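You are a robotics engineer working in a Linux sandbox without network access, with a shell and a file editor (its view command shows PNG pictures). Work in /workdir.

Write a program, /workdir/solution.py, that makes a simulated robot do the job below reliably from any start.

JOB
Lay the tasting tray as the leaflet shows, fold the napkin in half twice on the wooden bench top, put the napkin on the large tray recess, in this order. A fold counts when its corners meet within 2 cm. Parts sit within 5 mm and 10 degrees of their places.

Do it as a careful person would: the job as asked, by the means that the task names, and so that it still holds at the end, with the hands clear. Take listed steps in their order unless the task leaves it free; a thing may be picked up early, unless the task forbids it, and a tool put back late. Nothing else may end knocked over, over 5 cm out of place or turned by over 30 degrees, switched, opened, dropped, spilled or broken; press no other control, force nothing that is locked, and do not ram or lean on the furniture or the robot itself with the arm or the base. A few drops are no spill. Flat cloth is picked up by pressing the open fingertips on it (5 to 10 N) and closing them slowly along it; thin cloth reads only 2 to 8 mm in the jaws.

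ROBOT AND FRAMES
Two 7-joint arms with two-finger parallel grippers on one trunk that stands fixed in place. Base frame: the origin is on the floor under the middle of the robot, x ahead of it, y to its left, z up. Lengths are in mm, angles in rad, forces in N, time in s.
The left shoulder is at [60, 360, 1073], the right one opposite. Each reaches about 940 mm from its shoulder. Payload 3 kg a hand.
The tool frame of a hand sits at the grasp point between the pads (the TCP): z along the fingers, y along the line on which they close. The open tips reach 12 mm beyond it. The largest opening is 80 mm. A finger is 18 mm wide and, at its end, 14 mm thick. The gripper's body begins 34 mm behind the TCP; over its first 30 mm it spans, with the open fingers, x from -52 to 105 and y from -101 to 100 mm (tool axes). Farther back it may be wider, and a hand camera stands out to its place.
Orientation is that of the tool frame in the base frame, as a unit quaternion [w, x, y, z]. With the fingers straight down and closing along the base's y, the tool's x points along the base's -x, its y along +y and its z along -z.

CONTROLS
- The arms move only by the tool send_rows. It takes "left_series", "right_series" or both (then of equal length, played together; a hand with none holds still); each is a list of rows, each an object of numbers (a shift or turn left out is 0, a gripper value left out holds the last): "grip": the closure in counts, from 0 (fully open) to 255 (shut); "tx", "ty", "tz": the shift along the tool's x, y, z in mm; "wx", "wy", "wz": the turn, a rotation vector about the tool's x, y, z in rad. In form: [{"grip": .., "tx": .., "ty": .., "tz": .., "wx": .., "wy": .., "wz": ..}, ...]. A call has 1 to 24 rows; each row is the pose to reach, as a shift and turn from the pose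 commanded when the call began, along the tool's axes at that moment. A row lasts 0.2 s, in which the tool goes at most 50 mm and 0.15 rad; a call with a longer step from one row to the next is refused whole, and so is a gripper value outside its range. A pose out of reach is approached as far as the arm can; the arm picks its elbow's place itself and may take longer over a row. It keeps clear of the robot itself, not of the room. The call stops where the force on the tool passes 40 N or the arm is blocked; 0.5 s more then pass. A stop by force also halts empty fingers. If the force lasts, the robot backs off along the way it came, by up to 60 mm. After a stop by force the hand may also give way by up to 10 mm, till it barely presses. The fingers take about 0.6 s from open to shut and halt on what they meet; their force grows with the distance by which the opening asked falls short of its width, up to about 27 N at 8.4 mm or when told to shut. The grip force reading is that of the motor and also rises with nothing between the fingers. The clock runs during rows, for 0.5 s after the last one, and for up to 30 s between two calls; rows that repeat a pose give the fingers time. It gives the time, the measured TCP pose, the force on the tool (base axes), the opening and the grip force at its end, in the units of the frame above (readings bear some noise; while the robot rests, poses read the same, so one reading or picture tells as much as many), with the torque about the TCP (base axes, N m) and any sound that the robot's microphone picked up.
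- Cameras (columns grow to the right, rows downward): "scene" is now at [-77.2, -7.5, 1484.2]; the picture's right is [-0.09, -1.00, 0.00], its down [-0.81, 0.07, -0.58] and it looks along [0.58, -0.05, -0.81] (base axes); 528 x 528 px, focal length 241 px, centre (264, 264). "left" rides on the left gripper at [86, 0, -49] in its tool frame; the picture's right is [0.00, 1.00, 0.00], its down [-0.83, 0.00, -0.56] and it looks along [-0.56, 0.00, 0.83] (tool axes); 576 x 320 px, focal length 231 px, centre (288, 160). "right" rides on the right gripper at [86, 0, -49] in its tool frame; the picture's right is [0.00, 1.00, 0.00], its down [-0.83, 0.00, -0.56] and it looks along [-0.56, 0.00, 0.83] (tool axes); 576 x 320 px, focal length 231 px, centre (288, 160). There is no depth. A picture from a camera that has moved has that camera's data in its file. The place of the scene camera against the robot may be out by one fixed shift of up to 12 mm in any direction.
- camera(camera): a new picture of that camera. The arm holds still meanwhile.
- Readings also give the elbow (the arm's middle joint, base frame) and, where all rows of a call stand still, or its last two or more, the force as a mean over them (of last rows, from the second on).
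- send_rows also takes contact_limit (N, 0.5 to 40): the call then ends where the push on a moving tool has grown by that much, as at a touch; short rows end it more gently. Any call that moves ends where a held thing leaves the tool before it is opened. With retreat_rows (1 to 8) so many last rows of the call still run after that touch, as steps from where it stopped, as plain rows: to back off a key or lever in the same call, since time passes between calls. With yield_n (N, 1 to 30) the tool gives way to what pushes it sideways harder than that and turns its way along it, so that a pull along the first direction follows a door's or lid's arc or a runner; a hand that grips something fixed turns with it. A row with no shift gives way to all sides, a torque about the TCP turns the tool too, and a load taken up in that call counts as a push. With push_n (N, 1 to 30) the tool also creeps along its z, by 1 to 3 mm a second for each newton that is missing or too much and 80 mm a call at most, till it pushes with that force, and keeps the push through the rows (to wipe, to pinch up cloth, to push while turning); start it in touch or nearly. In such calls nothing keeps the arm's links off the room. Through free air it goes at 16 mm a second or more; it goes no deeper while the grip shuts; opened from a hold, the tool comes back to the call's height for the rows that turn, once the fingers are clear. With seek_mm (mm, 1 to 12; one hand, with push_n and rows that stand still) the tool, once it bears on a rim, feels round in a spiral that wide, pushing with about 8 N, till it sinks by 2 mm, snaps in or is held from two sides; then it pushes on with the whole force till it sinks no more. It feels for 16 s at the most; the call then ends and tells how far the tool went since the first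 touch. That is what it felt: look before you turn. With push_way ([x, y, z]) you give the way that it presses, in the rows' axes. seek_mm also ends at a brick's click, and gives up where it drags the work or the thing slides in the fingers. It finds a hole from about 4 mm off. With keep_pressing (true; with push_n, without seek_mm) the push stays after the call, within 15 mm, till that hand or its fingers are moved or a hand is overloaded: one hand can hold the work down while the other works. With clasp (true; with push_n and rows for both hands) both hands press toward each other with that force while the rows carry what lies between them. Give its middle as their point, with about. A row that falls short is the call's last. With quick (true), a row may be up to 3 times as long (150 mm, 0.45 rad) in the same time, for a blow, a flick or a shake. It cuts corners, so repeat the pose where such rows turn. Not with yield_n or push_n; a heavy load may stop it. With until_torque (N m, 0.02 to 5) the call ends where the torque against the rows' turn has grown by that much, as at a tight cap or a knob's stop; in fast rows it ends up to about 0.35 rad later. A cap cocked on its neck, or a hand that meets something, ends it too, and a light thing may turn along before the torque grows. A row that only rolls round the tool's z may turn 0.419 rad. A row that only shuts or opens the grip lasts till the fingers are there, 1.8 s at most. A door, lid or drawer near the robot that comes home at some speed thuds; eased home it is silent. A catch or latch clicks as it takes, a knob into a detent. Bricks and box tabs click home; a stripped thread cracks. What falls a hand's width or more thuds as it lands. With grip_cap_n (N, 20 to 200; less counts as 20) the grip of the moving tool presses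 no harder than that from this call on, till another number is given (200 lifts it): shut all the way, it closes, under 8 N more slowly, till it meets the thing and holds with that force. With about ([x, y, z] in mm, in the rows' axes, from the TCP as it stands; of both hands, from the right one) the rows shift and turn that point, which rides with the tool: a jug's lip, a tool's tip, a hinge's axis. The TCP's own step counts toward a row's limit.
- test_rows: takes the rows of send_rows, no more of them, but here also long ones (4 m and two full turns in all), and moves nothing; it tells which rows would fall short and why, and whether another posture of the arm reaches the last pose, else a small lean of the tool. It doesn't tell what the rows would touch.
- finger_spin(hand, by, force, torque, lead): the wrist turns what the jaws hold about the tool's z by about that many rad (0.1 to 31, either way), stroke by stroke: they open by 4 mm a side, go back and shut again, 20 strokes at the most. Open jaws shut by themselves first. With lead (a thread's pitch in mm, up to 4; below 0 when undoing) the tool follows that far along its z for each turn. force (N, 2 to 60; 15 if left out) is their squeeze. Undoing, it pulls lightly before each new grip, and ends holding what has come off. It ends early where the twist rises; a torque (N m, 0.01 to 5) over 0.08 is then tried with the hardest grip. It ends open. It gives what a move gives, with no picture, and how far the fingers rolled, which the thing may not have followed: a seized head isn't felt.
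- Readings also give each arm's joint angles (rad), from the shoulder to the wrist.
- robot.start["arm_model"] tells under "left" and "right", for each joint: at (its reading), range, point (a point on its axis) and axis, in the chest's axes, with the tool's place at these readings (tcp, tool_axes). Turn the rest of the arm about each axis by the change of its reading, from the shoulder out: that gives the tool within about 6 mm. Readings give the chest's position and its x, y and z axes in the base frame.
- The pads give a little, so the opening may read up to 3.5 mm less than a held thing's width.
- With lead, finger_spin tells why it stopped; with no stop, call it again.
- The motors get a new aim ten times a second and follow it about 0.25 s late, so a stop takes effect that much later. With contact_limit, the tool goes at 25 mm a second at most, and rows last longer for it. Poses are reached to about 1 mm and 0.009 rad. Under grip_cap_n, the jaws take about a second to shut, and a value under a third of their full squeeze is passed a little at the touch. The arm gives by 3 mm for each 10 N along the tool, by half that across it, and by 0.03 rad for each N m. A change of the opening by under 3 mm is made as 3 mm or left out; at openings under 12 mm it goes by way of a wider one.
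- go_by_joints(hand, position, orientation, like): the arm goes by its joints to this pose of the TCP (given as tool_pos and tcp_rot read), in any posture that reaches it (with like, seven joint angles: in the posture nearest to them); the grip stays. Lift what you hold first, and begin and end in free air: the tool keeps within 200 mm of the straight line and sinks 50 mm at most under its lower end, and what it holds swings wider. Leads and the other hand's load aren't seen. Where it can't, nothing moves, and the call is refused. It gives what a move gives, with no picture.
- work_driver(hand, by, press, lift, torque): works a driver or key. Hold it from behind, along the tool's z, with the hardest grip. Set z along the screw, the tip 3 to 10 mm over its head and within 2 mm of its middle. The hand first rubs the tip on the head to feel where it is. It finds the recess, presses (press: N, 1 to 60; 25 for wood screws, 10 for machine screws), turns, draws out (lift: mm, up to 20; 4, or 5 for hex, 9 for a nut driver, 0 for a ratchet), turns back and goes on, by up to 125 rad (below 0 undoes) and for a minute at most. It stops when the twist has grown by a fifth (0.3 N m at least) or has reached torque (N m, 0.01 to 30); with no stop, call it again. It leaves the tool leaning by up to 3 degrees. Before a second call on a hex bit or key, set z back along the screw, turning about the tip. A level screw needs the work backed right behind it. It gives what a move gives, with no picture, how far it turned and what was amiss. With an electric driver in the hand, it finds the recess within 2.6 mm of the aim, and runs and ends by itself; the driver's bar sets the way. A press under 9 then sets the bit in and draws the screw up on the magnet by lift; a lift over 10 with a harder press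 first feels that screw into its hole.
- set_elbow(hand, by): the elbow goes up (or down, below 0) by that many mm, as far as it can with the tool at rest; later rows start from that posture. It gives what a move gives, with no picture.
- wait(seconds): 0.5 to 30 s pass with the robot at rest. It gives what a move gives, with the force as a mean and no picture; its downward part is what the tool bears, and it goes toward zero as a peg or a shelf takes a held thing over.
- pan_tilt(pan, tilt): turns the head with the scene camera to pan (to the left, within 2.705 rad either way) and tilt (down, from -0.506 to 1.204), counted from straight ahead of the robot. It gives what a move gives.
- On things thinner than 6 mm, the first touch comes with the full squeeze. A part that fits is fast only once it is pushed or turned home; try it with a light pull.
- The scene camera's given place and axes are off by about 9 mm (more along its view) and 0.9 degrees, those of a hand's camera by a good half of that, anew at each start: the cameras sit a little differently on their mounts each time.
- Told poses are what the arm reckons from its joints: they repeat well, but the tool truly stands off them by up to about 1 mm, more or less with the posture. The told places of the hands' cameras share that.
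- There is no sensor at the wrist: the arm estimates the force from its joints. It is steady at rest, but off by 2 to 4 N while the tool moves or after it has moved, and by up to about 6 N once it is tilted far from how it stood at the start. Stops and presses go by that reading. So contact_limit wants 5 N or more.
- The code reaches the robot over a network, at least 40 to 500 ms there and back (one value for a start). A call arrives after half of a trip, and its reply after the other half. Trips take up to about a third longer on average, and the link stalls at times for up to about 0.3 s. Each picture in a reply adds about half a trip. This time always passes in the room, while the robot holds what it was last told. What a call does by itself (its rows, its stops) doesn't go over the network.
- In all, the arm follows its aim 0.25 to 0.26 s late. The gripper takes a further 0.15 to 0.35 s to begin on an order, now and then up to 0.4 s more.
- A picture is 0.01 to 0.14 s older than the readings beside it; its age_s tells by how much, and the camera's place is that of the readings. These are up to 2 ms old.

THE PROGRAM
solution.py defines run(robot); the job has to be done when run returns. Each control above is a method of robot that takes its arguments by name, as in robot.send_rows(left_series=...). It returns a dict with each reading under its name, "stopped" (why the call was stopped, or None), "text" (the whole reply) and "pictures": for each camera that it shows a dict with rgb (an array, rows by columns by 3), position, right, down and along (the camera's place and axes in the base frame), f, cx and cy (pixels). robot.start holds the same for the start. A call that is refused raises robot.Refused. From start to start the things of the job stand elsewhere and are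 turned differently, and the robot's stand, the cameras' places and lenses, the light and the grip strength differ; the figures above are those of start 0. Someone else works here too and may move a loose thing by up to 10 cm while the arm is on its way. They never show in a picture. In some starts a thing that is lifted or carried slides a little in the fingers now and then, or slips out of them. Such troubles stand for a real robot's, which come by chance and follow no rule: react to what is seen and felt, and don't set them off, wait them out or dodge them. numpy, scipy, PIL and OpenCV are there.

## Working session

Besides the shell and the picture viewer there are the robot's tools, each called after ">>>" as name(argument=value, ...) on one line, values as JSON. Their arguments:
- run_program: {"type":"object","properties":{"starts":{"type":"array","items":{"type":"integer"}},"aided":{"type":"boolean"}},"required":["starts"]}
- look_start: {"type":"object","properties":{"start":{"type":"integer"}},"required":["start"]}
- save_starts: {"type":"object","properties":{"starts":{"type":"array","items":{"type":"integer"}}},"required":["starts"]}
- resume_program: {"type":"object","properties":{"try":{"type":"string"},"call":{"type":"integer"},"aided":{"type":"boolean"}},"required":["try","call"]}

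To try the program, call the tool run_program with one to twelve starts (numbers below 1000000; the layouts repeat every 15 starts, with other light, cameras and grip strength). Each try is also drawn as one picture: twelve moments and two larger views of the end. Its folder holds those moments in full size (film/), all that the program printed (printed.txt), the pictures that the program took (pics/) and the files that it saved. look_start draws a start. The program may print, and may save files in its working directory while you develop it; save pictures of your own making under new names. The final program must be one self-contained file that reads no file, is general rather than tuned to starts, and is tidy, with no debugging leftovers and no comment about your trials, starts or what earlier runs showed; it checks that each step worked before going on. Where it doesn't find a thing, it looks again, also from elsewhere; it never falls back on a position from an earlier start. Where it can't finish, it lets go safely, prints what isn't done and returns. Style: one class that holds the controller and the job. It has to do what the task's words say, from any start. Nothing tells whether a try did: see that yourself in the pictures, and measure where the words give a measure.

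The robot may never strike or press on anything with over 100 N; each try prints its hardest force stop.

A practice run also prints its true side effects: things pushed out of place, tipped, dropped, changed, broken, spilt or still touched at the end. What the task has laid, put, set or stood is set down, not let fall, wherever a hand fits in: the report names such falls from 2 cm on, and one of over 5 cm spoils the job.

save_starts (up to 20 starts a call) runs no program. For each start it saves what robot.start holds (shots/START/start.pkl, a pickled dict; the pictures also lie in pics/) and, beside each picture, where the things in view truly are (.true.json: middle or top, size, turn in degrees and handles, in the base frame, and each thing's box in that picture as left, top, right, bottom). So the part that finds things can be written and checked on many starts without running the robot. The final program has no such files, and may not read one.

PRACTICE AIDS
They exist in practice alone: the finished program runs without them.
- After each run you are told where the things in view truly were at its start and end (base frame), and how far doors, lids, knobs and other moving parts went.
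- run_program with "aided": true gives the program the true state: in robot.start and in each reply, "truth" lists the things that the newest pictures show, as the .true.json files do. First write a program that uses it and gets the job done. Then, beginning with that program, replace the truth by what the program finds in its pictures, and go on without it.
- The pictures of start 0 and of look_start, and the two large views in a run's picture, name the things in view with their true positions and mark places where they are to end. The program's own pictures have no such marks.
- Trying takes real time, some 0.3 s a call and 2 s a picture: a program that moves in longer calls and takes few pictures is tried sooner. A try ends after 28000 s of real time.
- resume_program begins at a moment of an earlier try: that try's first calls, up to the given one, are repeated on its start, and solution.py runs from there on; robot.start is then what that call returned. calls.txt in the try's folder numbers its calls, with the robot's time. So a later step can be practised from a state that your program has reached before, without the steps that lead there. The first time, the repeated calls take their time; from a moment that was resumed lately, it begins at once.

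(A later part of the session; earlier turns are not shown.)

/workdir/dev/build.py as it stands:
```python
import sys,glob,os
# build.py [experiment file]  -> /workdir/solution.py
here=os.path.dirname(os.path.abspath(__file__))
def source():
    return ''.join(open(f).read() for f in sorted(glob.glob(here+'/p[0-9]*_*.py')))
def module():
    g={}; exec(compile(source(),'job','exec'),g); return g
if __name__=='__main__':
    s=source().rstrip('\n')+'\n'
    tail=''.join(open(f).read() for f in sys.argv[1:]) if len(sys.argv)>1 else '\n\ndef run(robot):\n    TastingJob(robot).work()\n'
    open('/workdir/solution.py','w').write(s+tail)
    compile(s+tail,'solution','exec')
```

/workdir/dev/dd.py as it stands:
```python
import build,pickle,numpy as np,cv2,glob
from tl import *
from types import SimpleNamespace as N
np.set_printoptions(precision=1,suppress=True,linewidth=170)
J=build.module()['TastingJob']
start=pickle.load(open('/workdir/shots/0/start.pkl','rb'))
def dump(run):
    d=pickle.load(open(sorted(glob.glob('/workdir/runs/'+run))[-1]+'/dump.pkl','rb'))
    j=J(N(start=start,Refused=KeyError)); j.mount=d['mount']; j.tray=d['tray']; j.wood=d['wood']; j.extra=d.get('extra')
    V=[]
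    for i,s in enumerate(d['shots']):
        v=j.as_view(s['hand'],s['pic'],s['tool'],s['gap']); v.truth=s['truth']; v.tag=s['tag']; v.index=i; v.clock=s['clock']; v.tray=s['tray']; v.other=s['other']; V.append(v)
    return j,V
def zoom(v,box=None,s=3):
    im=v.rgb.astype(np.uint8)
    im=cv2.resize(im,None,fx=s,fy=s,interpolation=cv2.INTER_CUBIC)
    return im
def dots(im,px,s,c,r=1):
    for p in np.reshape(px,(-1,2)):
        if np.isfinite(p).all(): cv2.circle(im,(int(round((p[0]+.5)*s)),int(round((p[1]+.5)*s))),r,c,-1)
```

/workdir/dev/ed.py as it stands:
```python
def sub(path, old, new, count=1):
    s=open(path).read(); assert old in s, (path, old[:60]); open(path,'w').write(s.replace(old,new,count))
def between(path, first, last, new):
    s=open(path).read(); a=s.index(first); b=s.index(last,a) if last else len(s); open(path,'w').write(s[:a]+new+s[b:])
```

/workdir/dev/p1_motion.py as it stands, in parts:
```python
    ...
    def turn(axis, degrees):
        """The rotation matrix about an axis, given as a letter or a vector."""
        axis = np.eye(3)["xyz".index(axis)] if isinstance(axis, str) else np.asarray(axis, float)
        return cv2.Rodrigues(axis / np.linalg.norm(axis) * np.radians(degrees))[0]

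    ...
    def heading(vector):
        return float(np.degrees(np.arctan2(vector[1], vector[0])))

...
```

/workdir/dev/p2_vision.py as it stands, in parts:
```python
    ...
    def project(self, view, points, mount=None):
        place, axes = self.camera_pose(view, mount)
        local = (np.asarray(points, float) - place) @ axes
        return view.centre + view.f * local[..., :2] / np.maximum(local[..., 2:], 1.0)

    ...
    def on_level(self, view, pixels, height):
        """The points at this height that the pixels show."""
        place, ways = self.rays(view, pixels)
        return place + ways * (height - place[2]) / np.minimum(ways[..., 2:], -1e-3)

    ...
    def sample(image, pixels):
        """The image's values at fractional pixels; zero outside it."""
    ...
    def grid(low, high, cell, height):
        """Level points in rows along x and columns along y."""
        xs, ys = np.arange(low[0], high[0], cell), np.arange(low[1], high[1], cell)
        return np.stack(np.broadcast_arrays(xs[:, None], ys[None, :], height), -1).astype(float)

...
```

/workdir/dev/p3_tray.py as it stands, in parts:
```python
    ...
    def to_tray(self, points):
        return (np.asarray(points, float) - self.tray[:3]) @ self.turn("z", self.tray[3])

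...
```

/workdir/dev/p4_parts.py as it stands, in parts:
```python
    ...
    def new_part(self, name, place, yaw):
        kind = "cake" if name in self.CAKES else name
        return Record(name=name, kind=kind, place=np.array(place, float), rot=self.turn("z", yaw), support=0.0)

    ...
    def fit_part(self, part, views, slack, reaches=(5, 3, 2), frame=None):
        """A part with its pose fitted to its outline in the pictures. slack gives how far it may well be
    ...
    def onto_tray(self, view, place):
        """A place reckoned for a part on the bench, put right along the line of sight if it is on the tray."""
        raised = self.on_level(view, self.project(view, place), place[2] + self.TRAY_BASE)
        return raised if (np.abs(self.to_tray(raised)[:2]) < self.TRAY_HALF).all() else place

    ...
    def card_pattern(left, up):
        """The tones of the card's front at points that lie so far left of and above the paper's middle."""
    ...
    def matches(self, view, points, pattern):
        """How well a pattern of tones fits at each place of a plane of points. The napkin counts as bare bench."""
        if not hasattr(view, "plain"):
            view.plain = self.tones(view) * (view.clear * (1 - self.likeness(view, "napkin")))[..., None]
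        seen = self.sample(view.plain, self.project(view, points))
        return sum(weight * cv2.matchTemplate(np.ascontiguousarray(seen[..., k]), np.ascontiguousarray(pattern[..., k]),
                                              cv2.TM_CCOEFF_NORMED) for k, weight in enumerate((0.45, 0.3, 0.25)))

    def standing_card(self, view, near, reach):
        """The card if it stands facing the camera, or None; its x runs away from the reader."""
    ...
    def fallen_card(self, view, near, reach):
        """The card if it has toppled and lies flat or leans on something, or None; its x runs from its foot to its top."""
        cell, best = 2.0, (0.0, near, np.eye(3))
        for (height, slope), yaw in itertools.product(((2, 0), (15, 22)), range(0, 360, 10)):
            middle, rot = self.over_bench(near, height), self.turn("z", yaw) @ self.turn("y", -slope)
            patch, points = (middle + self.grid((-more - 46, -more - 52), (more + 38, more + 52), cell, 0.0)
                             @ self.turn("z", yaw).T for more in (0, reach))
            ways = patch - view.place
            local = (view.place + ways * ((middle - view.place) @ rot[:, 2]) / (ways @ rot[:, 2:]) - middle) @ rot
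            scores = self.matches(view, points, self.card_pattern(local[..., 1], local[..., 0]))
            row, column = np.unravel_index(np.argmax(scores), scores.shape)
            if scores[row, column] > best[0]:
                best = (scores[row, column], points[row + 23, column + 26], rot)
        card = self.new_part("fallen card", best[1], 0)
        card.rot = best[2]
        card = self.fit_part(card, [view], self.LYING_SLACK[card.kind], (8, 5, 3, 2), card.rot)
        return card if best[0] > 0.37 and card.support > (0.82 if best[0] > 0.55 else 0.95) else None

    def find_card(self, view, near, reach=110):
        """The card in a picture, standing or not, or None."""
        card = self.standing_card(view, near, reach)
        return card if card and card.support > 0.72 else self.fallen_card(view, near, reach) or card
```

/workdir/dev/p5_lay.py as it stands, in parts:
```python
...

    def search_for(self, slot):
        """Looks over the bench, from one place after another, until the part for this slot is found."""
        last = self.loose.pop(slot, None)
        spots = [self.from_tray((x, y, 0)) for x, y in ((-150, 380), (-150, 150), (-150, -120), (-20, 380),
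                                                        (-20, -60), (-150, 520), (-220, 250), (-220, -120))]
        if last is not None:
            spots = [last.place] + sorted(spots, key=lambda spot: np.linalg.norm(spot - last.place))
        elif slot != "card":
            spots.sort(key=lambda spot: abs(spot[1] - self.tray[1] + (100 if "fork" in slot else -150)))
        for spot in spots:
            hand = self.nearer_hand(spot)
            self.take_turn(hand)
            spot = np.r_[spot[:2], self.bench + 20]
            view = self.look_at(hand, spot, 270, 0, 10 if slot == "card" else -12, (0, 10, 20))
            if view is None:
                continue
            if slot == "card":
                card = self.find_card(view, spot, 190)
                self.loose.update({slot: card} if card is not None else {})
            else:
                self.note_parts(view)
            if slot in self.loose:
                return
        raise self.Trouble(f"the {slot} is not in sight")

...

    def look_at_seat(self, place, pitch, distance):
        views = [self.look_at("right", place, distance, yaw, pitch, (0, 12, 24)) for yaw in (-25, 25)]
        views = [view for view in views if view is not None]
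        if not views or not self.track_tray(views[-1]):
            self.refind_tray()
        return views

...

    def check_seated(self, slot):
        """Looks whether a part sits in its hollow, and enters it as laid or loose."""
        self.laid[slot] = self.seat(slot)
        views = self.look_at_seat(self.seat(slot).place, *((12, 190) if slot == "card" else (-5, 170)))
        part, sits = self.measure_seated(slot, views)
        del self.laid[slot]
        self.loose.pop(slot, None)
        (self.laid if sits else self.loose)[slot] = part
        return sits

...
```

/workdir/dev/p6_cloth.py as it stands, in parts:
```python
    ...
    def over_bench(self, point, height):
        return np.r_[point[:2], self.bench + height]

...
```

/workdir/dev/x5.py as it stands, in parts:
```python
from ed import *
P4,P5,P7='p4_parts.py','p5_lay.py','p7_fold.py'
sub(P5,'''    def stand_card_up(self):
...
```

```bash
cd /workdir/dev; cat > t_p.py <<'E'
from dd import *
import time,build,sys
src=build.source().replace("        return card if best[0] > 0.37 and","        self.dbg=('best %.2f'%best[0],self.to_tray(best[1]),'%.0f %.0f'%(self.heading(best[2][:,0]),np.degrees(np.arcsin(best[2][2,0]))),'fit',self.to_tray(card.place),'%.0f %.0f sup %.2f'%(self.heading(card.rot[:,0]),np.degrees(np.arcsin(card.rot[2,0])),card.support))\n        return card if best[0] > 0.37 and")
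g={}; exec(src,g); J.fallen_card=g['TastingJob'].fallen_card
for run in sys.argv[1:]:
  j,V=dump(run); print(run)
  for v in V:
    T=[t for t in v.truth if 'card' in t['name']]
    if not T or T[0]['tilt']<60 or not any(k in v.tag for k in ('search_for','inspect')): continue
    j.tray=v.tray; t=T[0]; near=np.array(t['centre'])+[15,-20,0]; 
    c=j.fallen_card(v,near,110)
    print(int(v.clock),v.hand,v.tag[:12],j.to_tray(t['centre']),t['tilt'],t['yaw'],c is not None,*j.dbg)
E
python3 t_p.py 064_start1 064_start4 063_start52 063_start47 064_start16 2>&1 | cut -c1-190
```

```text
064_start1
377 right inspect/insp [67.6 49.4  3.2] 94 -91.0 True best 0.63 [80.6 47.7 -6.7] 0 0 fit [74.2 48.9  4. ] -2 -7 sup 0.92
381 right search_for/s [67.6 49.4  3.2] 94 -91.0 True best 0.62 [82.6 49.7 -6.7] 0 0 fit [68.3 46.6 11.5] 0 -8 sup 0.92
385 right search_for/s [67.6 49.4  3.2] 94 -91.0 False best 0.53 [88.5 55.8 -6.7] 0 0 fit [91.7 47.5 -7.8] -0 -5 sup 0.78
389 right search_for/s [67.6 49.4  3.2] 94 -91.0 False best 0.51 [92.7 43.9 -6.7] 0 0 fit [92.2 35.8 -6.7] 7 -1 sup 0.81
393 right search_for/s [67.6 49.4  3.2] 94 -91.0 False best 0.65 [130.9 140.6  -6.7] 90 0 fit [130.9 140.6  -6.7] 90 0 sup 0.00
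396 right search_for/s [67.6 49.4  3.2] 94 -91.0 False best 0.55 [ 28.4 133.4   6.3] 170 22 fit [ 28.4 133.4   6.3] 170 22 sup 0.00
404 left search_for/s [67.6 49.4  3.2] 94 -91.0 False best 0.53 [86.9 35.8 -6.7] 0 0 fit [88.5 30.1 -5.9] 1 -5 sup 0.80
409 left search_for/s [67.6 49.4  3.2] 94 -91.0 False best 0.99 [108.7 -20.4   6.3] -70 22 fit [108.7 -20.4   6.3] -70 22 sup 0.00
413 left search_for/s [67.6 49.4  3.2] 94 -91.0 False best 0.75 [123.2 145.    6.3] 120 22 fit [123.2 145.    6.3] 120 22 sup 0.00
416 left search_for/s [67.6 49.4  3.2] 94 -91.0 False best 0.59 [  4.5 -51.2  -6.7] 160 0 fit [  4.5 -51.2  -6.7] 160 0 sup 0.00
064_start4
466 right inspect/insp [ 109.9 -100.4    6.3] 99 -87.0 True best 0.65 [ 126.7 -103.4   -6.7] 0 0 fit [117.2 -99.6   5.7] 2 -13 sup 1.00
470 right inspect/insp [ 109.9 -100.4    6.3] 99 -87.0 True best 0.61 [ 126.4 -109.4   -6.7] 0 0 fit [ 119.7 -100.7    2.8] 1 -12 sup 0.98
477 right inspect/insp [ 109.9 -100.4    6.3] 99 -87.0 True best 0.61 [127.5 -89.4  -6.7] 0 0 fit [120.1 -98.7   2.5] 5 -11 sup 1.00
528 right search_for/s [119.9 -65.9   3.3] 108 -82.0 True best 0.47 [132.8 -68.7  -6.7] 0 0 fit [132.3 -66.2  -3.3] 5 -21 sup 0.98
531 right search_for/s [119.9 -65.9   3.3] 108 -82.0 False best 0.38 [199.3   5.5  -6.7] 0 0 fit [203.2   6.1  -3.3] 2 12 sup 0.80
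535 right search_for/s [119.9 -65.9   3.3] 108 -82.0 False best 0.77 [118.7 -99.6   6.3] -160 22 fit [118.7 -99.6   6.3] -160 22 sup 0.00
539 right search_for/s [119.9 -65.9   3.3] 108 -82.0 False best 0.37 [197.4   7.6  -6.7] 0 0 fit [200.1   2.2   1.2] -4 16 sup 0.76
542 right search_for/s [119.9 -65.9   3.3] 108 -82.0 False best 0.34 [222.3 -11.9  -6.7] 90 0 fit [222.9 -11.3  -5.4] 89 1 sup 0.61
548 left search_for/s [119.9 -65.9   3.3] 108 -82.0 False best 0.46 [  46.9 -137.1   -6.7] -170 0 fit [  46.9 -137.1   -6.7] -170 0 sup 0.00
556 right search_for/s [119.9 -65.9   3.3] 108 -82.0 False best 0.93 [222.6 -65.6  -6.7] -140 0 fit [222.6 -65.6  -6.7] -140 0 sup 0.00
563 left search_for/s [119.9 -65.9   3.3] 108 -82.0 False best 0.41 [265.2 -34.7   6.3] 70 22 fit [265.2 -34.7   6.3] 70 22 sup 0.00
567 left search_for/s [119.9 -65.9   3.3] 108 -82.0 False best 0.45 [  34.1 -136.1   -6.7] 150 0 fit [  34.1 -136.1   -6.7] 150 0 sup 0.00
063_start52
330 right inspect/insp [84.8 35.8  8.5] 90 -90.0 True best 0.63 [93.8 35.8  6.3] 0 22 fit [91.1 35.4  9.5] 0 -4 sup 1.00
333 right inspect/insp [84.8 35.8  8.5] 90 -90.0 True best 0.63 [93.8 33.8  6.3] 0 22 fit [93.2 35.   6.9] -1 -2 sup 1.00
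339 right inspect/insp [84.8 35.8  8.5] 90 -90.0 True best 0.58 [103.8  47.8  -6.7] 0 0 fit [94.8 36.3  5.6] 2 -2 sup 0.98
342 right inspect/insp [84.8 35.8  8.5] 90 -90.0 True best 0.59 [93.8 35.8  6.3] 0 22 fit [95.5 34.8  8.8] 1 3 sup 0.88
063_start47
321 right inspect/insp [53.6 46.4  3.6] 94 -90.0 False best 0.57 [64.6 46.8 -6.7] 0 0 fit [57.7 48.3  6.8] -2 -8 sup 0.80
324 right inspect/insp [53.6 46.4  3.6] 94 -90.0 True best 0.66 [64.5 50.8 -6.7] 0 0 fit [61.1 47.6  1.5] 2 -6 sup 0.91
328 right inspect/insp [53.6 46.4  3.6] 94 -90.0 True best 0.60 [62.1 60.7 -6.7] 0 0 fit [59.6 48.3  2.1] 1 -3 sup 0.91
335 right inspect/insp [53.6 46.4  3.6] 94 -90.0 True best 0.64 [68.8 40.9 -6.7] 0 0 fit [63.3 45.8  0.3] -2 -6 sup 0.96
064_start16
277 left inspect/insp [-161.3  361.7   -5.7] 94 -80.0 True best 0.79 [-154.1  362.8   -6.7] 10 0 fit [-153.2  364.2   -4.2] 11 2 sup 0.89
281 left inspect/insp [-161.3  361.7   -5.7] 94 -80.0 False best 0.84 [-154.1  362.8   -6.7] 10 0 fit [-154.9  367.7    6.5] 10 -3 sup 0.73
288 left inspect/insp [-161.3  361.7   -5.7] 94 -80.0 True best 0.79 [-156.1  362.5   -6.7] 10 0 fit [-155.2  361.7   -6.5] 10 -4 sup 1.00
294 left inspect/insp [-161.3  361.7   -5.7] 94 -80.0 True best 0.78 [-154.1  362.8   -6.7] 10 0 fit [-154.5  363.7   -6.8] 10 -5 sup 1.00
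353 left inspect/insp [-295.   402.9   -7.7] 98 90.0 True best 0.77 [-301.9  400.7   -6.7] 180 0 fit [-301.8  401.4   -8.7] -180 -9 sup 1.00
361 left inspect/insp [-295.   402.9   -7.7] 98 90.0 True best 0.74 [-300.   404.8   -6.7] 180 0 fit [-300.9  402.8   -8.7] -180 -9 sup 0.96
```

```bash
cd /workdir/dev; tail -22 /workdir/runs/064_start1/log.txt | cut -c1-200; tail -28 /workdir/runs/064_start4/log.txt | cut -c1-200; cat p2_vision.py | sed -n 1,98p
```

```text
366 TROUBLE dropped on purpose
366 NOTE dropped on purpose
366   card before release [67.6 49.1  3.2] 94 [ 12.   39.8 111.7]
378 search card
417 Traceback (most recent call last):
  File "solution.py", line 2434, in run
    j.lay('card')
    ~~~~~^^^^^^^^
  File "solution.py", line 1426, in lay
    part = self.inspect(slot)
  File "solution.py", line 2353, in inspect
    p = super().inspect(slot); self.log('inspect', slot, p.place, '%.2f' % p.support, self.truth_of(p)); return p
  File "solution.py", line 962, in inspect
    self.search_for(slot)
    ~~~~~~~~~~~~~~~^^^^^^
  File "solution.py", line 2355, in search_for
    self.log('search', slot); super().search_for(slot)
                              ~~~~~~~~~~~~~~~~~~^^^^^^
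  File "solution.py", line 916, in search_for
    raise self.Trouble(f"the {slot} is not in sight")
<run_path>.TastingJob.Trouble: the card is not in sight

443   STOP row 16 (right hand): F changed by as mu z [(800.7, [-0.5, -1.1, 1.2])]
448   STOP row 8 (right hand): F changed by as muc z [(800.6, [0.6, -0.3, 1.7])]
448   card before release [  64.8 -100.5   38.3] 17 [ 61.3 -99.2  51.9]
463 seated card False [ 0.4 -2.4  0.3] 0.38 err [-29.2  -3.5  27.7] yaw 1 tilt 99/22
477 inspect card [ 923.6 -327.   753. ] 0.96 FALLEN err [ 3.   0.8 -0.9] yaw 3/3 slope -12/-9
491 DRAW from [118.5 -99.9   4.2]
510   STOP row 15 (right hand): F changed by as mu z [(778.6, [0.4, -0.3, 0.0])]
517   SHORT {'right': (array([ 894.2, -210.2,  766.3]), array([ 775.8, -145.7,  772.8]), array([ 0.2,  1.5,  0. ,  0.5, -0.1,  0.9, -3.3]))}
521 DRAWN True [119.8  18.3   4.2] [ 2.7  0.1 -9.6]
521 search card
568 Traceback (most recent call last):
  File "solution.py", line 2434, in run
    j.lay('card')
    ~~~~~^^^^^^^^
  File "solution.py", line 1426, in lay
    part = self.inspect(slot)
  File "solution.py", line 2353, in inspect
    p = super().inspect(slot); self.log('inspect', slot, p.place, '%.2f' % p.support, self.truth_of(p)); return p
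  File "solution.py", line 962, in inspect
    self.search_for(slot)
    ~~~~~~~~~~~~~~~^^^^^^
  File "solution.py", line 2355, in search_for
    self.log('search', slot); super().search_for(slot)
                              ~~~~~~~~~~~~~~~~~~^^^^^^
  File "solution.py", line 916, in search_for
    raise self.Trouble(f"the {slot} is not in sight")
<run_path>.TastingJob.Trouble: the card is not in sight

    # ------------------------------------------------------------------ pictures

    def as_view(self, hand, picture, tool, gap):
        """A hand camera's picture with all that is needed to measure in it."""
        rgb = np.asarray(picture["rgb"], np.float32)[..., :3]
        view = Record(hand=hand, rgb=rgb, smooth=cv2.GaussianBlur(rgb, (0, 0), 0.7), tool=tool, gap=gap,
                      place=np.array(picture["position"], float), f=float(picture["f"]),
                      axes=Rotation.from_matrix(np.array([picture[k] for k in ("right", "down", "along")]).T).as_matrix(),
                      centre=np.array([picture["cx"], picture["cy"]], float) - 0.5)
        view.clear = self.clear_of_fingers(view)
        return view

    def shoot(self, hand):
        picture = self.robot.camera(camera=hand)["pictures"][hand]
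        return self.as_view(hand, picture, self.pose(hand), self.gap(hand))

    def camera_pose(self, view, mount=None):
        """Where the camera truly is: its told pose corrected by the measured error of its mount."""
        mount = self.mount[view.hand] if mount is None else mount
        return view.place + view.axes @ mount[:3], view.axes @ cv2.Rodrigues(np.radians(mount[3:]))[0]

    def project(self, view, points, mount=None):
        place, axes = self.camera_pose(view, mount)
        local = (np.asarray(points, float) - place) @ axes
        return view.centre + view.f * local[..., :2] / np.maximum(local[..., 2:], 1.0)

    def rays(self, view, pixels):
        place, axes = self.camera_pose(view)
        flat = (np.asarray(pixels, float) - view.centre) / view.f
        return place, self.unit(np.concatenate([flat, np.ones_like(flat[..., :1])], -1) @ axes.T)

    def on_level(self, view, pixels, height):
        """The points at this height that the pixels show."""
        place, ways = self.rays(view, pixels)
        return place + ways * (height - place[2]) / np.minimum(ways[..., 2:], -1e-3)

    @staticmethod
    def sample(image, pixels):
        """The image's values at fractional pixels; zero outside it."""
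        flat = np.asarray(pixels, np.float32).reshape(-1, 2)
        width = 1024
        padded = np.zeros((-(-len(flat) // width) * width, 2), np.float32)
        padded[:len(flat)] = np.clip(flat, -1e4, 1e4)
        values = cv2.remap(image.astype(np.float32, copy=False), padded.reshape(-1, width, 2), None, cv2.INTER_LINEAR)
        return values.reshape(len(padded), -1)[:len(flat)].reshape(np.shape(pixels)[:-1] + image.shape[2:])

    def clear_of_fingers(self, view):
        """A mask of the pixels that the hand's own fingers do not cover."""
        mask = np.ones(view.rgb.shape[:2], np.uint8)
        place, rot = view.tool
        slack = 1.5 if self.mount[view.hand].any() else 9.0
        for side in (-1, 1):
            corners = [(x * (half + slack), side * (view.gap / 2 + y), z)
                       for z, half, inner, outer in ((self.TIP + slack, 9, 0, 14), (-10, 9, 0, 17), (-34, 11, 0, 28))
                       for x in (-1, 1) for y in (inner - slack, outer + slack)]
            pixels = self.project(view, place + np.array(corners) @ rot.T)
            cv2.fillConvexPoly(mask, cv2.convexHull(np.round(pixels).astype(np.int32)), 0)
        mask[:2], mask[-2:], mask[:, :2], mask[:, -2:] = 0, 0, 0, 0
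        return mask.astype(np.float32)

    def look_at(self, hand, target, distance, yaw=0.0, pitch=0.0, nearby=(0,)):
        """A picture of a point from a distance, from the first of the nearby pitches within reach, or None."""
        for extra in nearby:
            rot = self.facing(yaw, pitch + extra)
            place = np.asarray(target, float) - rot @ (self.CAMERA_IN_TOOL + distance * np.array([-0.56, 0.0, 0.83]))
            if self.travel(hand, place, rot):
                return self.shoot(hand)
        return None

    @staticmethod
    def grid(low, high, cell, height):
        """Level points in rows along x and columns along y."""
        xs, ys = np.arange(low[0], high[0], cell), np.arange(low[1], high[1], cell)
        return np.stack(np.broadcast_arrays(xs[:, None], ys[None, :], height), -1).astype(float)

    def edge_offsets(self, view, pixels, normals, reach, image, sign):
        """How far along each normal the image has its steepest step, and how steep that is.
        sign 1 wants it brighter along the normal, -1 darker and 0 takes any change of colour."""
        steps = np.arange(-reach - 1, reach + 1.25, 0.5)
        along = np.array([-1.0, 0.0, 1.0])[:, None, None, None] * normals[:, None, ::-1] * [1, -1]
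        line = pixels[:, None] + steps[:, None] * normals[:, None]
        profile = self.sample(image, line + along).mean(0)
        slope = profile[:, 2:] - profile[:, :-2]
        slope = sign * slope if sign else np.linalg.norm(slope, axis=-1)
        best = np.argmax(slope * (1 - 0.3 * (steps[1:-1] / (reach + 1)) ** 2), 1)
        inner = np.clip(best, 1, slope.shape[1] - 2)
        before, peak, after = (slope[np.arange(len(best)), inner + k] for k in (-1, 0, 1))
        shift = np.clip(0.5 * (before - after) / np.minimum(before - 2 * peak + after, -1e-6), -1, 1)
        seen = (self.sample(view.clear, line).min(1) > 0.99) & (best == inner)
        return steps[1:-1][inner] + 0.5 * shift, np.where(seen, peak, 0.0)

    def image_normals(self, view, points, tangents, outward):
        """The pixels of points on edges, and the edges' normals in the picture, on the outward side."""
        pixels = self.project(view, points)
        normals = self.unit(self.project(view, points + tangents) - pixels)[:, ::-1] * [1, -1]
        side = np.sum(normals * (self.project(view, points + outward) - pixels), 1)
        return pixels, normals * np.where(side < 0, -1, 1)[:, None]
```

```bash
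cd /workdir/dev; cp p4_parts.py old14_p4.txt; python3 - <<'E'
s=open('p4_parts.py').read()
a=s.index("        cell, best = 2.0, (0.0, near, np.eye(3))\n")
b=s.index("    def find_card(self")
s=s[:a]+'''        cell, guesses, found = 2.0, [], []
        for (height, slope), yaw in itertools.product(((2, 0), (15, 22)), range(0, 360, 10)):
            middle, rot = self.over_bench(near, height), self.turn("z", yaw) @ self.turn("y", -slope)
            patch, points = (middle + self.grid((-more - 46, -more - 52), (more + 38, more + 52), cell, 0.0)
                             @ self.turn("z", yaw).T for more in (0, reach))
            ways = patch - view.place
            local = (view.place + ways * ((middle - view.place) @ rot[:, 2]) / (ways @ rot[:, 2:]) - middle) @ rot
            scores = self.matches(view, points, self.card_pattern(local[..., 1], local[..., 0]))
            seen = cv2.blur(self.sample(view.clear, self.project(view, points)), patch.shape[1::-1], anchor=(0, 0))
            scores *= seen[:len(scores), :scores.shape[1]] > 0.7
            row, column = np.unravel_index(np.argmax(scores), scores.shape)
            guesses.append((scores[row, column], points[row + 23, column + 26], rot))
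        for score, place, rot in sorted(guesses, key=lambda guess: -guess[0])[:3]:
            card = self.new_part("fallen card", self.onto_tray(view, place) if rot[2, 0] == 0 else place, 0)
            card.rot = rot
            card = self.fit_part(card, [view], self.LYING_SLACK[card.kind], (8, 5, 3, 2), rot)
            if score > 0.37 and card.support > (0.95 if score < 0.5 else 0.82 if score < 0.7 else 0.7):
                found.append(card)
        return max(found, key=lambda card: card.support, default=None)

'''+s[b:]
open('p4_parts.py','w').write(s)
E
cat > t_p.py <<'E'
from dd import *
import time,build,sys
src=build.source().replace("            if score > 0.37 and","            self.dbg.append('[%.2f %s %.0f/%.0f sup %.2f]'%(score,self.to_tray(card.place).round(),self.heading(card.rot[:,0]),np.degrees(np.arcsin(card.rot[2,0])),card.support))\n            if score > 0.37 and")
g={}; exec(src,g); J.fallen_card=g['TastingJob'].fallen_card
for run in sys.argv[1:]:
  j,V=dump(run); print(run)
  for v in V:
    T=[t for t in v.truth if 'card' in t['name']]
    if not T or T[0]['tilt']<60 or not any(k in v.tag for k in ('search_for','inspect')): continue
    j.tray=v.tray; t=T[0]; near=np.array(t['centre'])+[-35,-20,0]; j.dbg=[]; t0=time.time()
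    c=j.fallen_card(v,near,150)
    print(int(v.clock),v.hand[0],j.to_tray(t['centre']).round(),t['tilt'],c is not None,*j.dbg,'%.1f'%(time.time()-t0))
E
python3 t_p.py 064_start1 064_start4 063_start52 063_start47 064_start16 2>&1 | cut -c1-200
```

```text
064_start1
377 r [68. 49.  3.] 94 True [0.63 [74. 49.  4.] -2/-7 sup 0.90] [0.53 [74. 49.  4.] -2/-7 sup 0.92] [0.50 [73. 49.  5.] -1/-7 sup 0.92] 0.6
381 r [68. 49.  3.] 94 True [0.62 [68. 47. 11.] 0/-8 sup 0.92] [0.54 [69. 47. 11.] 0/-8 sup 0.92] [0.50 [68. 47. 11.] 0/-8 sup 0.92] 0.6
385 r [68. 49.  3.] 94 True [0.53 [79. 45.  2.] 2/-6 sup 0.83] [0.48 [79. 45.  1.] -1/-6 sup 0.85] [0.46 [74. 45.  5.] 3/-7 sup 0.85] 0.6
389 r [68. 49.  3.] 94 False [0.51 [75. 38.  2.] 6/-2 sup 0.77] [0.46 [74. 39.  2.] 8/-2 sup 0.78] [0.45 [76. 39.  2.] 9/-2 sup 0.78] 0.6
393 r [68. 49.  3.] 94 False [0.38 [77. 22.  1.] 180/1 sup 0.50] [0.38 [77. 23.  1.] 177/2 sup 0.50] [0.38 [185. -54.  -1.] 1/15 sup 0.80] 0.6
396 r [68. 49.  3.] 94 False [0.40 [ 8. 22.  2.] 180/4 sup 0.37] [0.39 [ 5. 24.  0.] 175/-3 sup 0.34] [0.38 [-71. 156.   3.] -2/1 sup 0.63] 0.6
404 l [68. 49.  3.] 94 True [0.53 [79. 47.  1.] -2/-6 sup 0.92] [0.47 [79. 46.  1.] -2/-6 sup 0.92] [0.46 [77. 43.  3.] 3/-6 sup 0.74] 0.6
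409 l [68. 49.  3.] 94 False [0.39 [ 70. 162.   2.] 177/3 sup 0.52] [0.39 [-57. 178.   1.] -91/0 sup 0.55] [0.37 [-75. 161.   3.] -1/-3 sup 0.53] 0.6
413 l [68. 49.  3.] 94 False [0.51 [72. 43.  3.] 6/-1 sup 0.78] [0.48 [72. 43.  3.] 6/-1 sup 0.78] [0.46 [72. 43.  3.] 7/-1 sup 0.81] 0.6
416 l [68. 49.  3.] 94 False [0.48 [73. 45.  3.] 4/-1 sup 0.80] [0.45 [73. 45.  3.] 4/-1 sup 0.80] [0.43 [73. 44.  3.] 5/-1 sup 0.80] 0.6
064_start4
466 r [ 110. -100.    6.] 99 True [0.65 [ 117. -100.    6.] 2/-13 sup 1.00] [0.60 [ 117. -100.    6.] 2/-13 sup 1.00] [0.57 [104. -99.   4.] 3/25 sup 0.55] 0.6
470 r [ 110. -100.    6.] 99 True [0.61 [ 120. -101.    3.] 1/-12 sup 0.98] [0.59 [ 120. -101.    3.] 1/-12 sup 0.98] [0.53 [ 120. -101.    3.] 1/-12 sup 0.98] 0.5
477 r [ 110. -100.    6.] 99 True [0.61 [120. -99.   2.] 5/-11 sup 1.00] [0.56 [120. -99.   2.] 5/-11 sup 1.00] [0.53 [120. -99.   2.] 5/-11 sup 1.00] 0.5
528 r [120. -66.   3.] 108 True [0.47 [132. -66.  -3.] 5/-21 sup 0.98] [0.46 [133. -66.  -4.] 5/-21 sup 0.98] [0.46 [132. -66.  -3.] 5/-21 sup 0.98] 0.5
531 r [120. -66.   3.] 108 False [0.39 [72. 46.  2.] -176/0 sup 0.49] [0.38 [203.   6.  -3.] 2/12 sup 0.80] [0.37 [73. 46.  2.] -176/1 sup 0.50] 0.5
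535 r [120. -66.   3.] 108 False [0.38 [-55.  32.   4.] 94/-0 sup 0.57] [0.38 [75. 46.  1.] -177/1 sup 0.50] [0.37 [-54.  31.   3.] 95/0 sup 0.57] 0.5
539 r [120. -66.   3.] 108 False [0.37 [200.   2.   1.] -4/16 sup 0.76] [0.36 [200.   3.   1.] -5/16 sup 0.74] [0.35 [-73.  45.   3.] 2/1 sup 0.50] 0.5
542 r [120. -66.   3.] 108 False [0.36 [203.  41.   1.] 3/17 sup 0.82] [0.35 [-76.  46.   3.] 6/-5 sup 0.51] [0.35 [204.  40.   1.] 1/17 sup 0.82] 0.5
548 l [120. -66.   3.] 108 False [0.39 [57. 32.  1.] 92/-1 sup 0.48] [0.37 [72. 52.  2.] -179/1 sup 0.52] [0.37 [-5. 54.  6.] 38/16 sup 0.24] 0.5
556 r [120. -66.   3.] 108 False [0.39 [-74.  51.   2.] -2/-3 sup 0.81] [0.39 [-73.  51.   2.] -3/-3 sup 0.80] [0.37 [-10. -88.   2.] 60/0 sup 0.00] 0.5
563 l [120. -66.   3.] 108 False [0.40 [-55.  34.   2.] 94/0 sup 0.48] [0.38 [52. 32.  2.] 96/1 sup 0.47] [0.35 [-71.  52.   2.] 1/-1 sup 0.50] 0.5
567 l [120. -66.   3.] 108 False [0.38 [73. 50.  1.] -180/1 sup 0.51] [0.38 [57. 31.  1.] 92/-1 sup 0.48] [0.37 [ 2. 56.  5.] 37/11 sup 0.26] 0.5
063_start52
330 r [85. 36.  9.] 90 True [0.63 [91. 35. 10.] 0/-4 sup 1.00] [0.61 [91. 35.  9.] 0/-3 sup 1.00] [0.58 [91. 35. 10.] 0/-4 sup 1.00] 0.5
333 r [85. 36.  9.] 90 True [0.63 [93. 35.  7.] -1/-2 sup 1.00] [0.57 [93. 35.  7.] -1/-2 sup 1.00] [0.55 [93. 35.  7.] -1/-2 sup 1.00] 0.5
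339 r [85. 36.  9.] 90 True [0.58 [95. 36.  6.] 2/-2 sup 1.00] [0.57 [94. 36.  6.] 2/-2 sup 1.00] [0.51 [95. 36.  6.] 2/-2 sup 1.00] 0.5
342 r [85. 36.  9.] 90 True [0.66 [95. 35.  9.] 1/3 sup 0.88] [0.59 [96. 35.  9.] 1/3 sup 0.89] [0.59 [95. 35.  9.] 1/3 sup 0.89] 0.5
063_start47
321 r [54. 46.  4.] 94 False [0.57 [58. 48.  6.] -1/-8 sup 0.75] [0.54 [61. 46. 11.] 2/17 sup 0.75] [0.44 [61. 46. 11.] 2/17 sup 0.75] 0.5
324 r [54. 46.  4.] 94 False [0.66 [57. 42. 18.] -5/8 sup 0.70] [0.61 [61. 46. 10.] -2/16 sup 0.70] [0.56 [57. 42. 18.] -6/8 sup 0.70] 0.5
328 r [54. 46.  4.] 94 True [0.60 [60. 48.  2.] 1/-3 sup 0.91] [0.52 [60. 48.  2.] 1/-3 sup 0.91] [0.50 [60. 48.  2.] 1/-3 sup 0.91] 0.5
335 r [54. 46.  4.] 94 True [0.64 [58. 52. 11.] 3/3 sup 0.95] [0.53 [63. 46.  1.] -1/-6 sup 0.96] [0.51 [58. 52. 11.] 3/3 sup 0.95] 0.5
064_start16
277 l [-161.  362.   -6.] 94 True [0.80 [-153.  364.   -4.] 11/2 sup 0.89] [0.69 [-155.  364.   -1.] 11/2 sup 0.87] [0.64 [-153.  364.   -4.] 11/2 sup 0.89] 0.5
281 l [-161.  362.   -6.] 94 True [0.82 [-155.  363.   -6.] 10/-4 sup 0.93] [0.70 [-155.  368.    7.] 10/-3 sup 0.73] [0.65 [-155.  363.   -7.] 10/-4 sup 0.96] 0.5
288 l [-161.  362.   -6.] 94 True [0.81 [-155.  362.   -7.] 10/-4 sup 1.00] [0.72 [-154.  358.    5.] 10/-3 sup 0.70] [0.64 [-155.  362.   -7.] 10/-4 sup 1.00] 0.5
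294 l [-161.  362.   -6.] 94 True [0.79 [-155.  364.   -7.] 10/-5 sup 1.00] [0.66 [-154.  364.   -5.] 10/-3 sup 0.70] [0.61 [-155.  364.   -7.] 10/-5 sup 1.00] 0.5
353 l [-295.  403.   -8.] 98 True [0.77 [-302.  401.   -9.] -180/-9 sup 1.00] [0.68 [-302.  401.   -9.] -180/-9 sup 1.00] [0.61 [-302.  401.   -9.] -180/-9 sup 1.00] 0.5
361 l [-295.  403.   -8.] 98 True [0.74 [-301.  403.   -9.] -180/-9 sup 0.96] [0.67 [-301.  403.   -9.] -180/-9 sup 0.96] [0.59 [-301.  403.   -9.] -180/-9 sup 0.96] 0.5
```

```bash
cd /workdir/dev; python3 - <<'E'
from ed import *
sub('p4_parts.py',"(0.95 if score < 0.5 else 0.82 if score < 0.7 else 0.7)","(0.95 if score < 0.47 else 0.68)")
E
cat > t_n.py <<'E'
from dd import *
import sys,build
src=build.source().replace("                found.append(card)","                found.append(card); card.score = score")
g={}; exec(src,g); J.fallen_card=g['TastingJob'].fallen_card
n=0
for s in sys.argv[1:]:
    j,V=dump(s)
    for v in V:
        T=[t for t in v.truth if 'card' in t['name']]
        if v.tray is None or not any(k in v.tag for k in ('search_for','inspect','check_seated','look_at_seat')) or (T and T[0]['tilt']>60): continue
        if v.index%2 and not (T and np.linalg.norm(j.on_level(v,v.centre,j.bench+20)-T[0]['centre'])<80): continue
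        j.tray=v.tray; near=j.on_level(v,v.centre,j.bench+20)
        c=j.fallen_card(v,near,150); n+=1
        if c is not None:
            st=j.standing_card(v,near,150)
            print(s,int(v.clock),v.tag[:20],j.to_tray(c.place),'%.0f sc %.2f sup %.2f'%(np.degrees(np.arcsin(c.rot[2,0])),c.score,c.support),[(j.to_tray(t['centre']),t['tilt']) for t in T], None if st is None else round(st.support,2))
print(n)
E
(python3 t_n.py 063_start46 063_start48 063_start49 063_start50 064_start12 064_start19 > /tmp/n1.txt &  python3 t_n.py 063_start51 063_start53 063_start56 063_start58 064_start28 064_start7 > /tmp/n2.txt; wait); cat /tmp/n1.txt /tmp/n2.txt | cut -c1-200
```

```text
063_start46 271 inspect/inspect/lay [-137.7  357.1    8.7] -10 sc 0.52 sup 0.80 [(array([-157.7,  352.3,   24.5]), 0)] 1.0
063_start46 276 inspect/inspect/lay [-137.6  357.6   10.4] -8 sc 0.58 sup 0.79 [(array([-157.7,  352.3,   24.5]), 0)] 1.0
063_start48 258 inspect/inspect/lay [-185.1  434.7    2.3] -9 sc 0.47 sup 0.82 [(array([-207.8,  444.3,   24.7]), 0)] 0.96
063_start48 262 inspect/inspect/lay [-188.4  435.3    6.1] -11 sc 0.55 sup 0.82 [(array([-207.8,  444.3,   24.7]), 0)] 0.88
063_start48 328 look_at_seat/check_s [105.5 -95.6  13.7] 14 sc 0.58 sup 0.77 [(array([ 76.7, -99.2,  33.7]), 0)] 0.91
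063_start49 177 inspect/inspect/lay [-61.8 -85.6   6.1] 13 sc 0.50 sup 0.79 [(array([-188. ,  328.6,   25.4]), 0)] None
063_start49 286 inspect/inspect/lay [-167.9  321.7    9.6] -4 sc 0.57 sup 0.89 [(array([-187.7,  328.8,   25.4]), 0)] 0.88
063_start49 289 inspect/inspect/lay [-167.   323.7    8. ] -6 sc 0.61 sup 0.82 [(array([-187.7,  328.8,   25.4]), 0)] 1.0
063_start49 350 look_at_seat/check_s [ 100.  -100.    22.2] 12 sc 0.58 sup 0.82 [(array([  78.2, -100.4,   34.4]), 0)] 0.86
063_start49 462 look_at_seat/check_t [102.7 -99.   22.5] 41 sc 0.54 sup 0.72 [(array([  78.3, -101. ,   34.4]), 0)] 0.74
063_start49 468 look_at_seat/check_s [ 103.5 -100.5   20.3] 15 sc 0.67 sup 0.71 [(array([  78.8, -101.3,   34.4]), 0)] 0.91
063_start50 40 search_for/search_fo [-167.5  357.6   15.9] -1 sc 0.48 sup 0.78 [(array([-183.6,  364.6,   22.9]), 0)] 0.94
063_start50 59 inspect/inspect/lay [-63.3 -79.5   8. ] 14 sc 0.48 sup 0.69 [(array([-183.6,  364.6,   22.9]), 0)] None
063_start50 395 inspect/inspect/lay [-169.3  362.6   19.2] -11 sc 0.55 sup 0.82 [(array([-183.3,  364.5,   22.9]), 0)] 0.91
063_start50 485 look_at_seat/check_s [ 106.8 -100.3   16. ] 13 sc 0.62 sup 0.77 [(array([  77.5, -102. ,   31.9]), 0)] 0.84
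064_start12 274 inspect/inspect/lay [-188.5  354.1    9.9] -4 sc 0.55 sup 0.79 [(array([-208.6,  355.4,   24.8]), 0)] 1.0
064_start12 277 inspect/inspect/lay [-183.5  357.3    3.1] -2 sc 0.61 sup 0.70 [(array([-208.6,  355.4,   24.8]), 0)] 0.77
064_start12 368 look_at_seat/check_s [103.6 -99.5  19.2] 14 sc 0.59 sup 0.88 [(array([ 78.4, -99.8,  33.8]), 0)] 0.95
064_start19 31 search_for/search_fo [-172.2  324.7   15.7] 3 sc 0.62 sup 0.69 [(array([-188.5,  328.1,   24.5]), 0)] 0.86
064_start19 156 inspect/inspect/lay [-61.8 -86.    6.5] 12 sc 0.50 sup 0.74 [(array([-188.9,  327.8,   24.5]), 0)] None
064_start19 263 inspect/inspect/lay [-171.1  319.9    9.7] -12 sc 0.51 sup 0.76 [(array([-188.2,  328. ,   24.5]), 0)] 0.87
064_start19 268 inspect/inspect/lay [-166.9  320.2    4.8] -9 sc 0.66 sup 0.81 [(array([-188.2,  328. ,   24.5]), 0)] 0.96
064_start19 375 look_at_seat/check_t [  98.9 -102.6   23.4] 32 sc 0.53 sup 0.81 [(array([  79.1, -102.1,   33.5]), 0)] 0.6
122
063_start51 166 inspect/inspect/lay [-62.  -85.7   6.5] 13 sc 0.51 sup 0.79 [(array([-189. ,  359.6,   24.3]), 0)] None
063_start51 332 inspect/inspect/lay [-168.7  358.7    9.4] -10 sc 0.54 sup 0.76 [(array([-188.1,  359.4,   24.3]), 0)] 0.95
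063_start51 336 inspect/inspect/lay [-166.1  359.6    7.5] -9 sc 0.60 sup 0.85 [(array([-188.1,  359.4,   24.3]), 0)] 1.0
063_start51 400 look_at_seat/check_s [107.7 -95.6  11.4] 9 sc 0.55 sup 0.75 [(array([ 78.5, -99.8,  33.3]), 0)] 0.89
063_start53 33 search_for/search_fo [-161.6  337.7    8.5] 3 sc 0.65 sup 0.86 [(array([-181. ,  348.7,   24.3]), 0)] 0.85
063_start53 365 inspect/inspect/lay [-162.3  336.1    6.2] -2 sc 0.49 sup 0.73 [(array([-181.2,  348.5,   24.3]), 0)] 0.98
063_start53 368 inspect/inspect/lay [-161.   338.7    6.8] -3 sc 0.59 sup 0.82 [(array([-181.2,  348.5,   24.3]), 0)] 0.91
063_start53 432 look_at_seat/check_s [106.3 -95.1  12.5] 11 sc 0.58 sup 0.73 [(array([ 78. , -98. ,  33.3]), 0)] 0.93
063_start56 34 search_for/search_fo [-141.2  402.    -3.8] 3 sc 0.55 sup 0.78 [(array([-172.5,  403. ,   24.8]), 0)] 0.9
063_start56 266 inspect/inspect/lay [-152.8  399.1    8.6] -10 sc 0.55 sup 0.86 [(array([-172.2,  402.9,   24.8]), 0)] 0.91
063_start56 332 look_at_seat/check_s [104.8 -96.7  14.4] 9 sc 0.56 sup 0.80 [(array([  77.5, -100.7,   33.8]), 0)] 0.91
063_start58 401 inspect/inspect/lay [-155.   390.6    8.4] -3 sc 0.55 sup 0.84 [(array([-176.7,  390.9,   24.3]), 0)] 0.98
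063_start58 405 inspect/inspect/lay [-157.7  391.3   10.2] -7 sc 0.62 sup 0.71 [(array([-176.7,  390.9,   24.3]), 0)] 0.88
064_start28 292 inspect/inspect/lay [-165.4  388.7   19.3] -10 sc 0.55 sup 0.77 [(array([-179.5,  389.6,   24.5]), 0)] 0.98
064_start28 296 inspect/inspect/lay [-157.   389.5   10.6] -3 sc 0.66 sup 0.79 [(array([-179.5,  389.6,   24.5]), 0)] 0.98
064_start28 356 inspect/inspect/lay [61.2 34.1 12.7] -2 sc 0.50 sup 0.75 [(array([32.5, 41.8, 36.5]), 3)] 0.73
064_start28 418 look_at_seat/check_s [108.8 -99.4  16.5] 14 sc 0.59 sup 0.80 [(array([  80.3, -101.4,   36.5]), 3)] 0.7
064_start28 421 inspect/inspect/lay [  92.2 -116.4   32.3] 79 sc 0.62 sup 0.86 [(array([  79.7, -102.2,   36.5]), 3)] 0.75
064_start28 464 inspect/inspect/lay [  90.5 -119.5    3.7] -15 sc 0.49 sup 0.70 [(array([  61.5, -103.3,   38.5]), 0)] 0.84
064_start28 468 inspect/inspect/lay [ 97.4 -91.8   3.4] 0 sc 0.52 sup 0.71 [(array([  61.5, -103.3,   38.5]), 0)] 0.62
064_start28 518 look_at_seat/check_s [101.5 -99.2  14.3] -9 sc 0.62 sup 0.76 [(array([  79.8, -100.6,   33.5]), 0)] 0.77
064_start28 530 look_at_seat/check_s [100.4 -98.9  14.5] -9 sc 0.59 sup 0.80 [(array([  78.8, -100.5,   33.5]), 0)] 0.77
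064_start7 262 inspect/inspect/lay [-85.4 394.9   5. ] -6 sc 0.52 sup 0.70 [(array([-106.9,  388.1,   24.2]), 0)] 0.7
064_start7 364 look_at_seat/check_s [103.  -97.5  10.4] -8 sc 0.60 sup 0.75 [(array([ 78. , -99.5,  33.2]), 0)] 0.96
141
```

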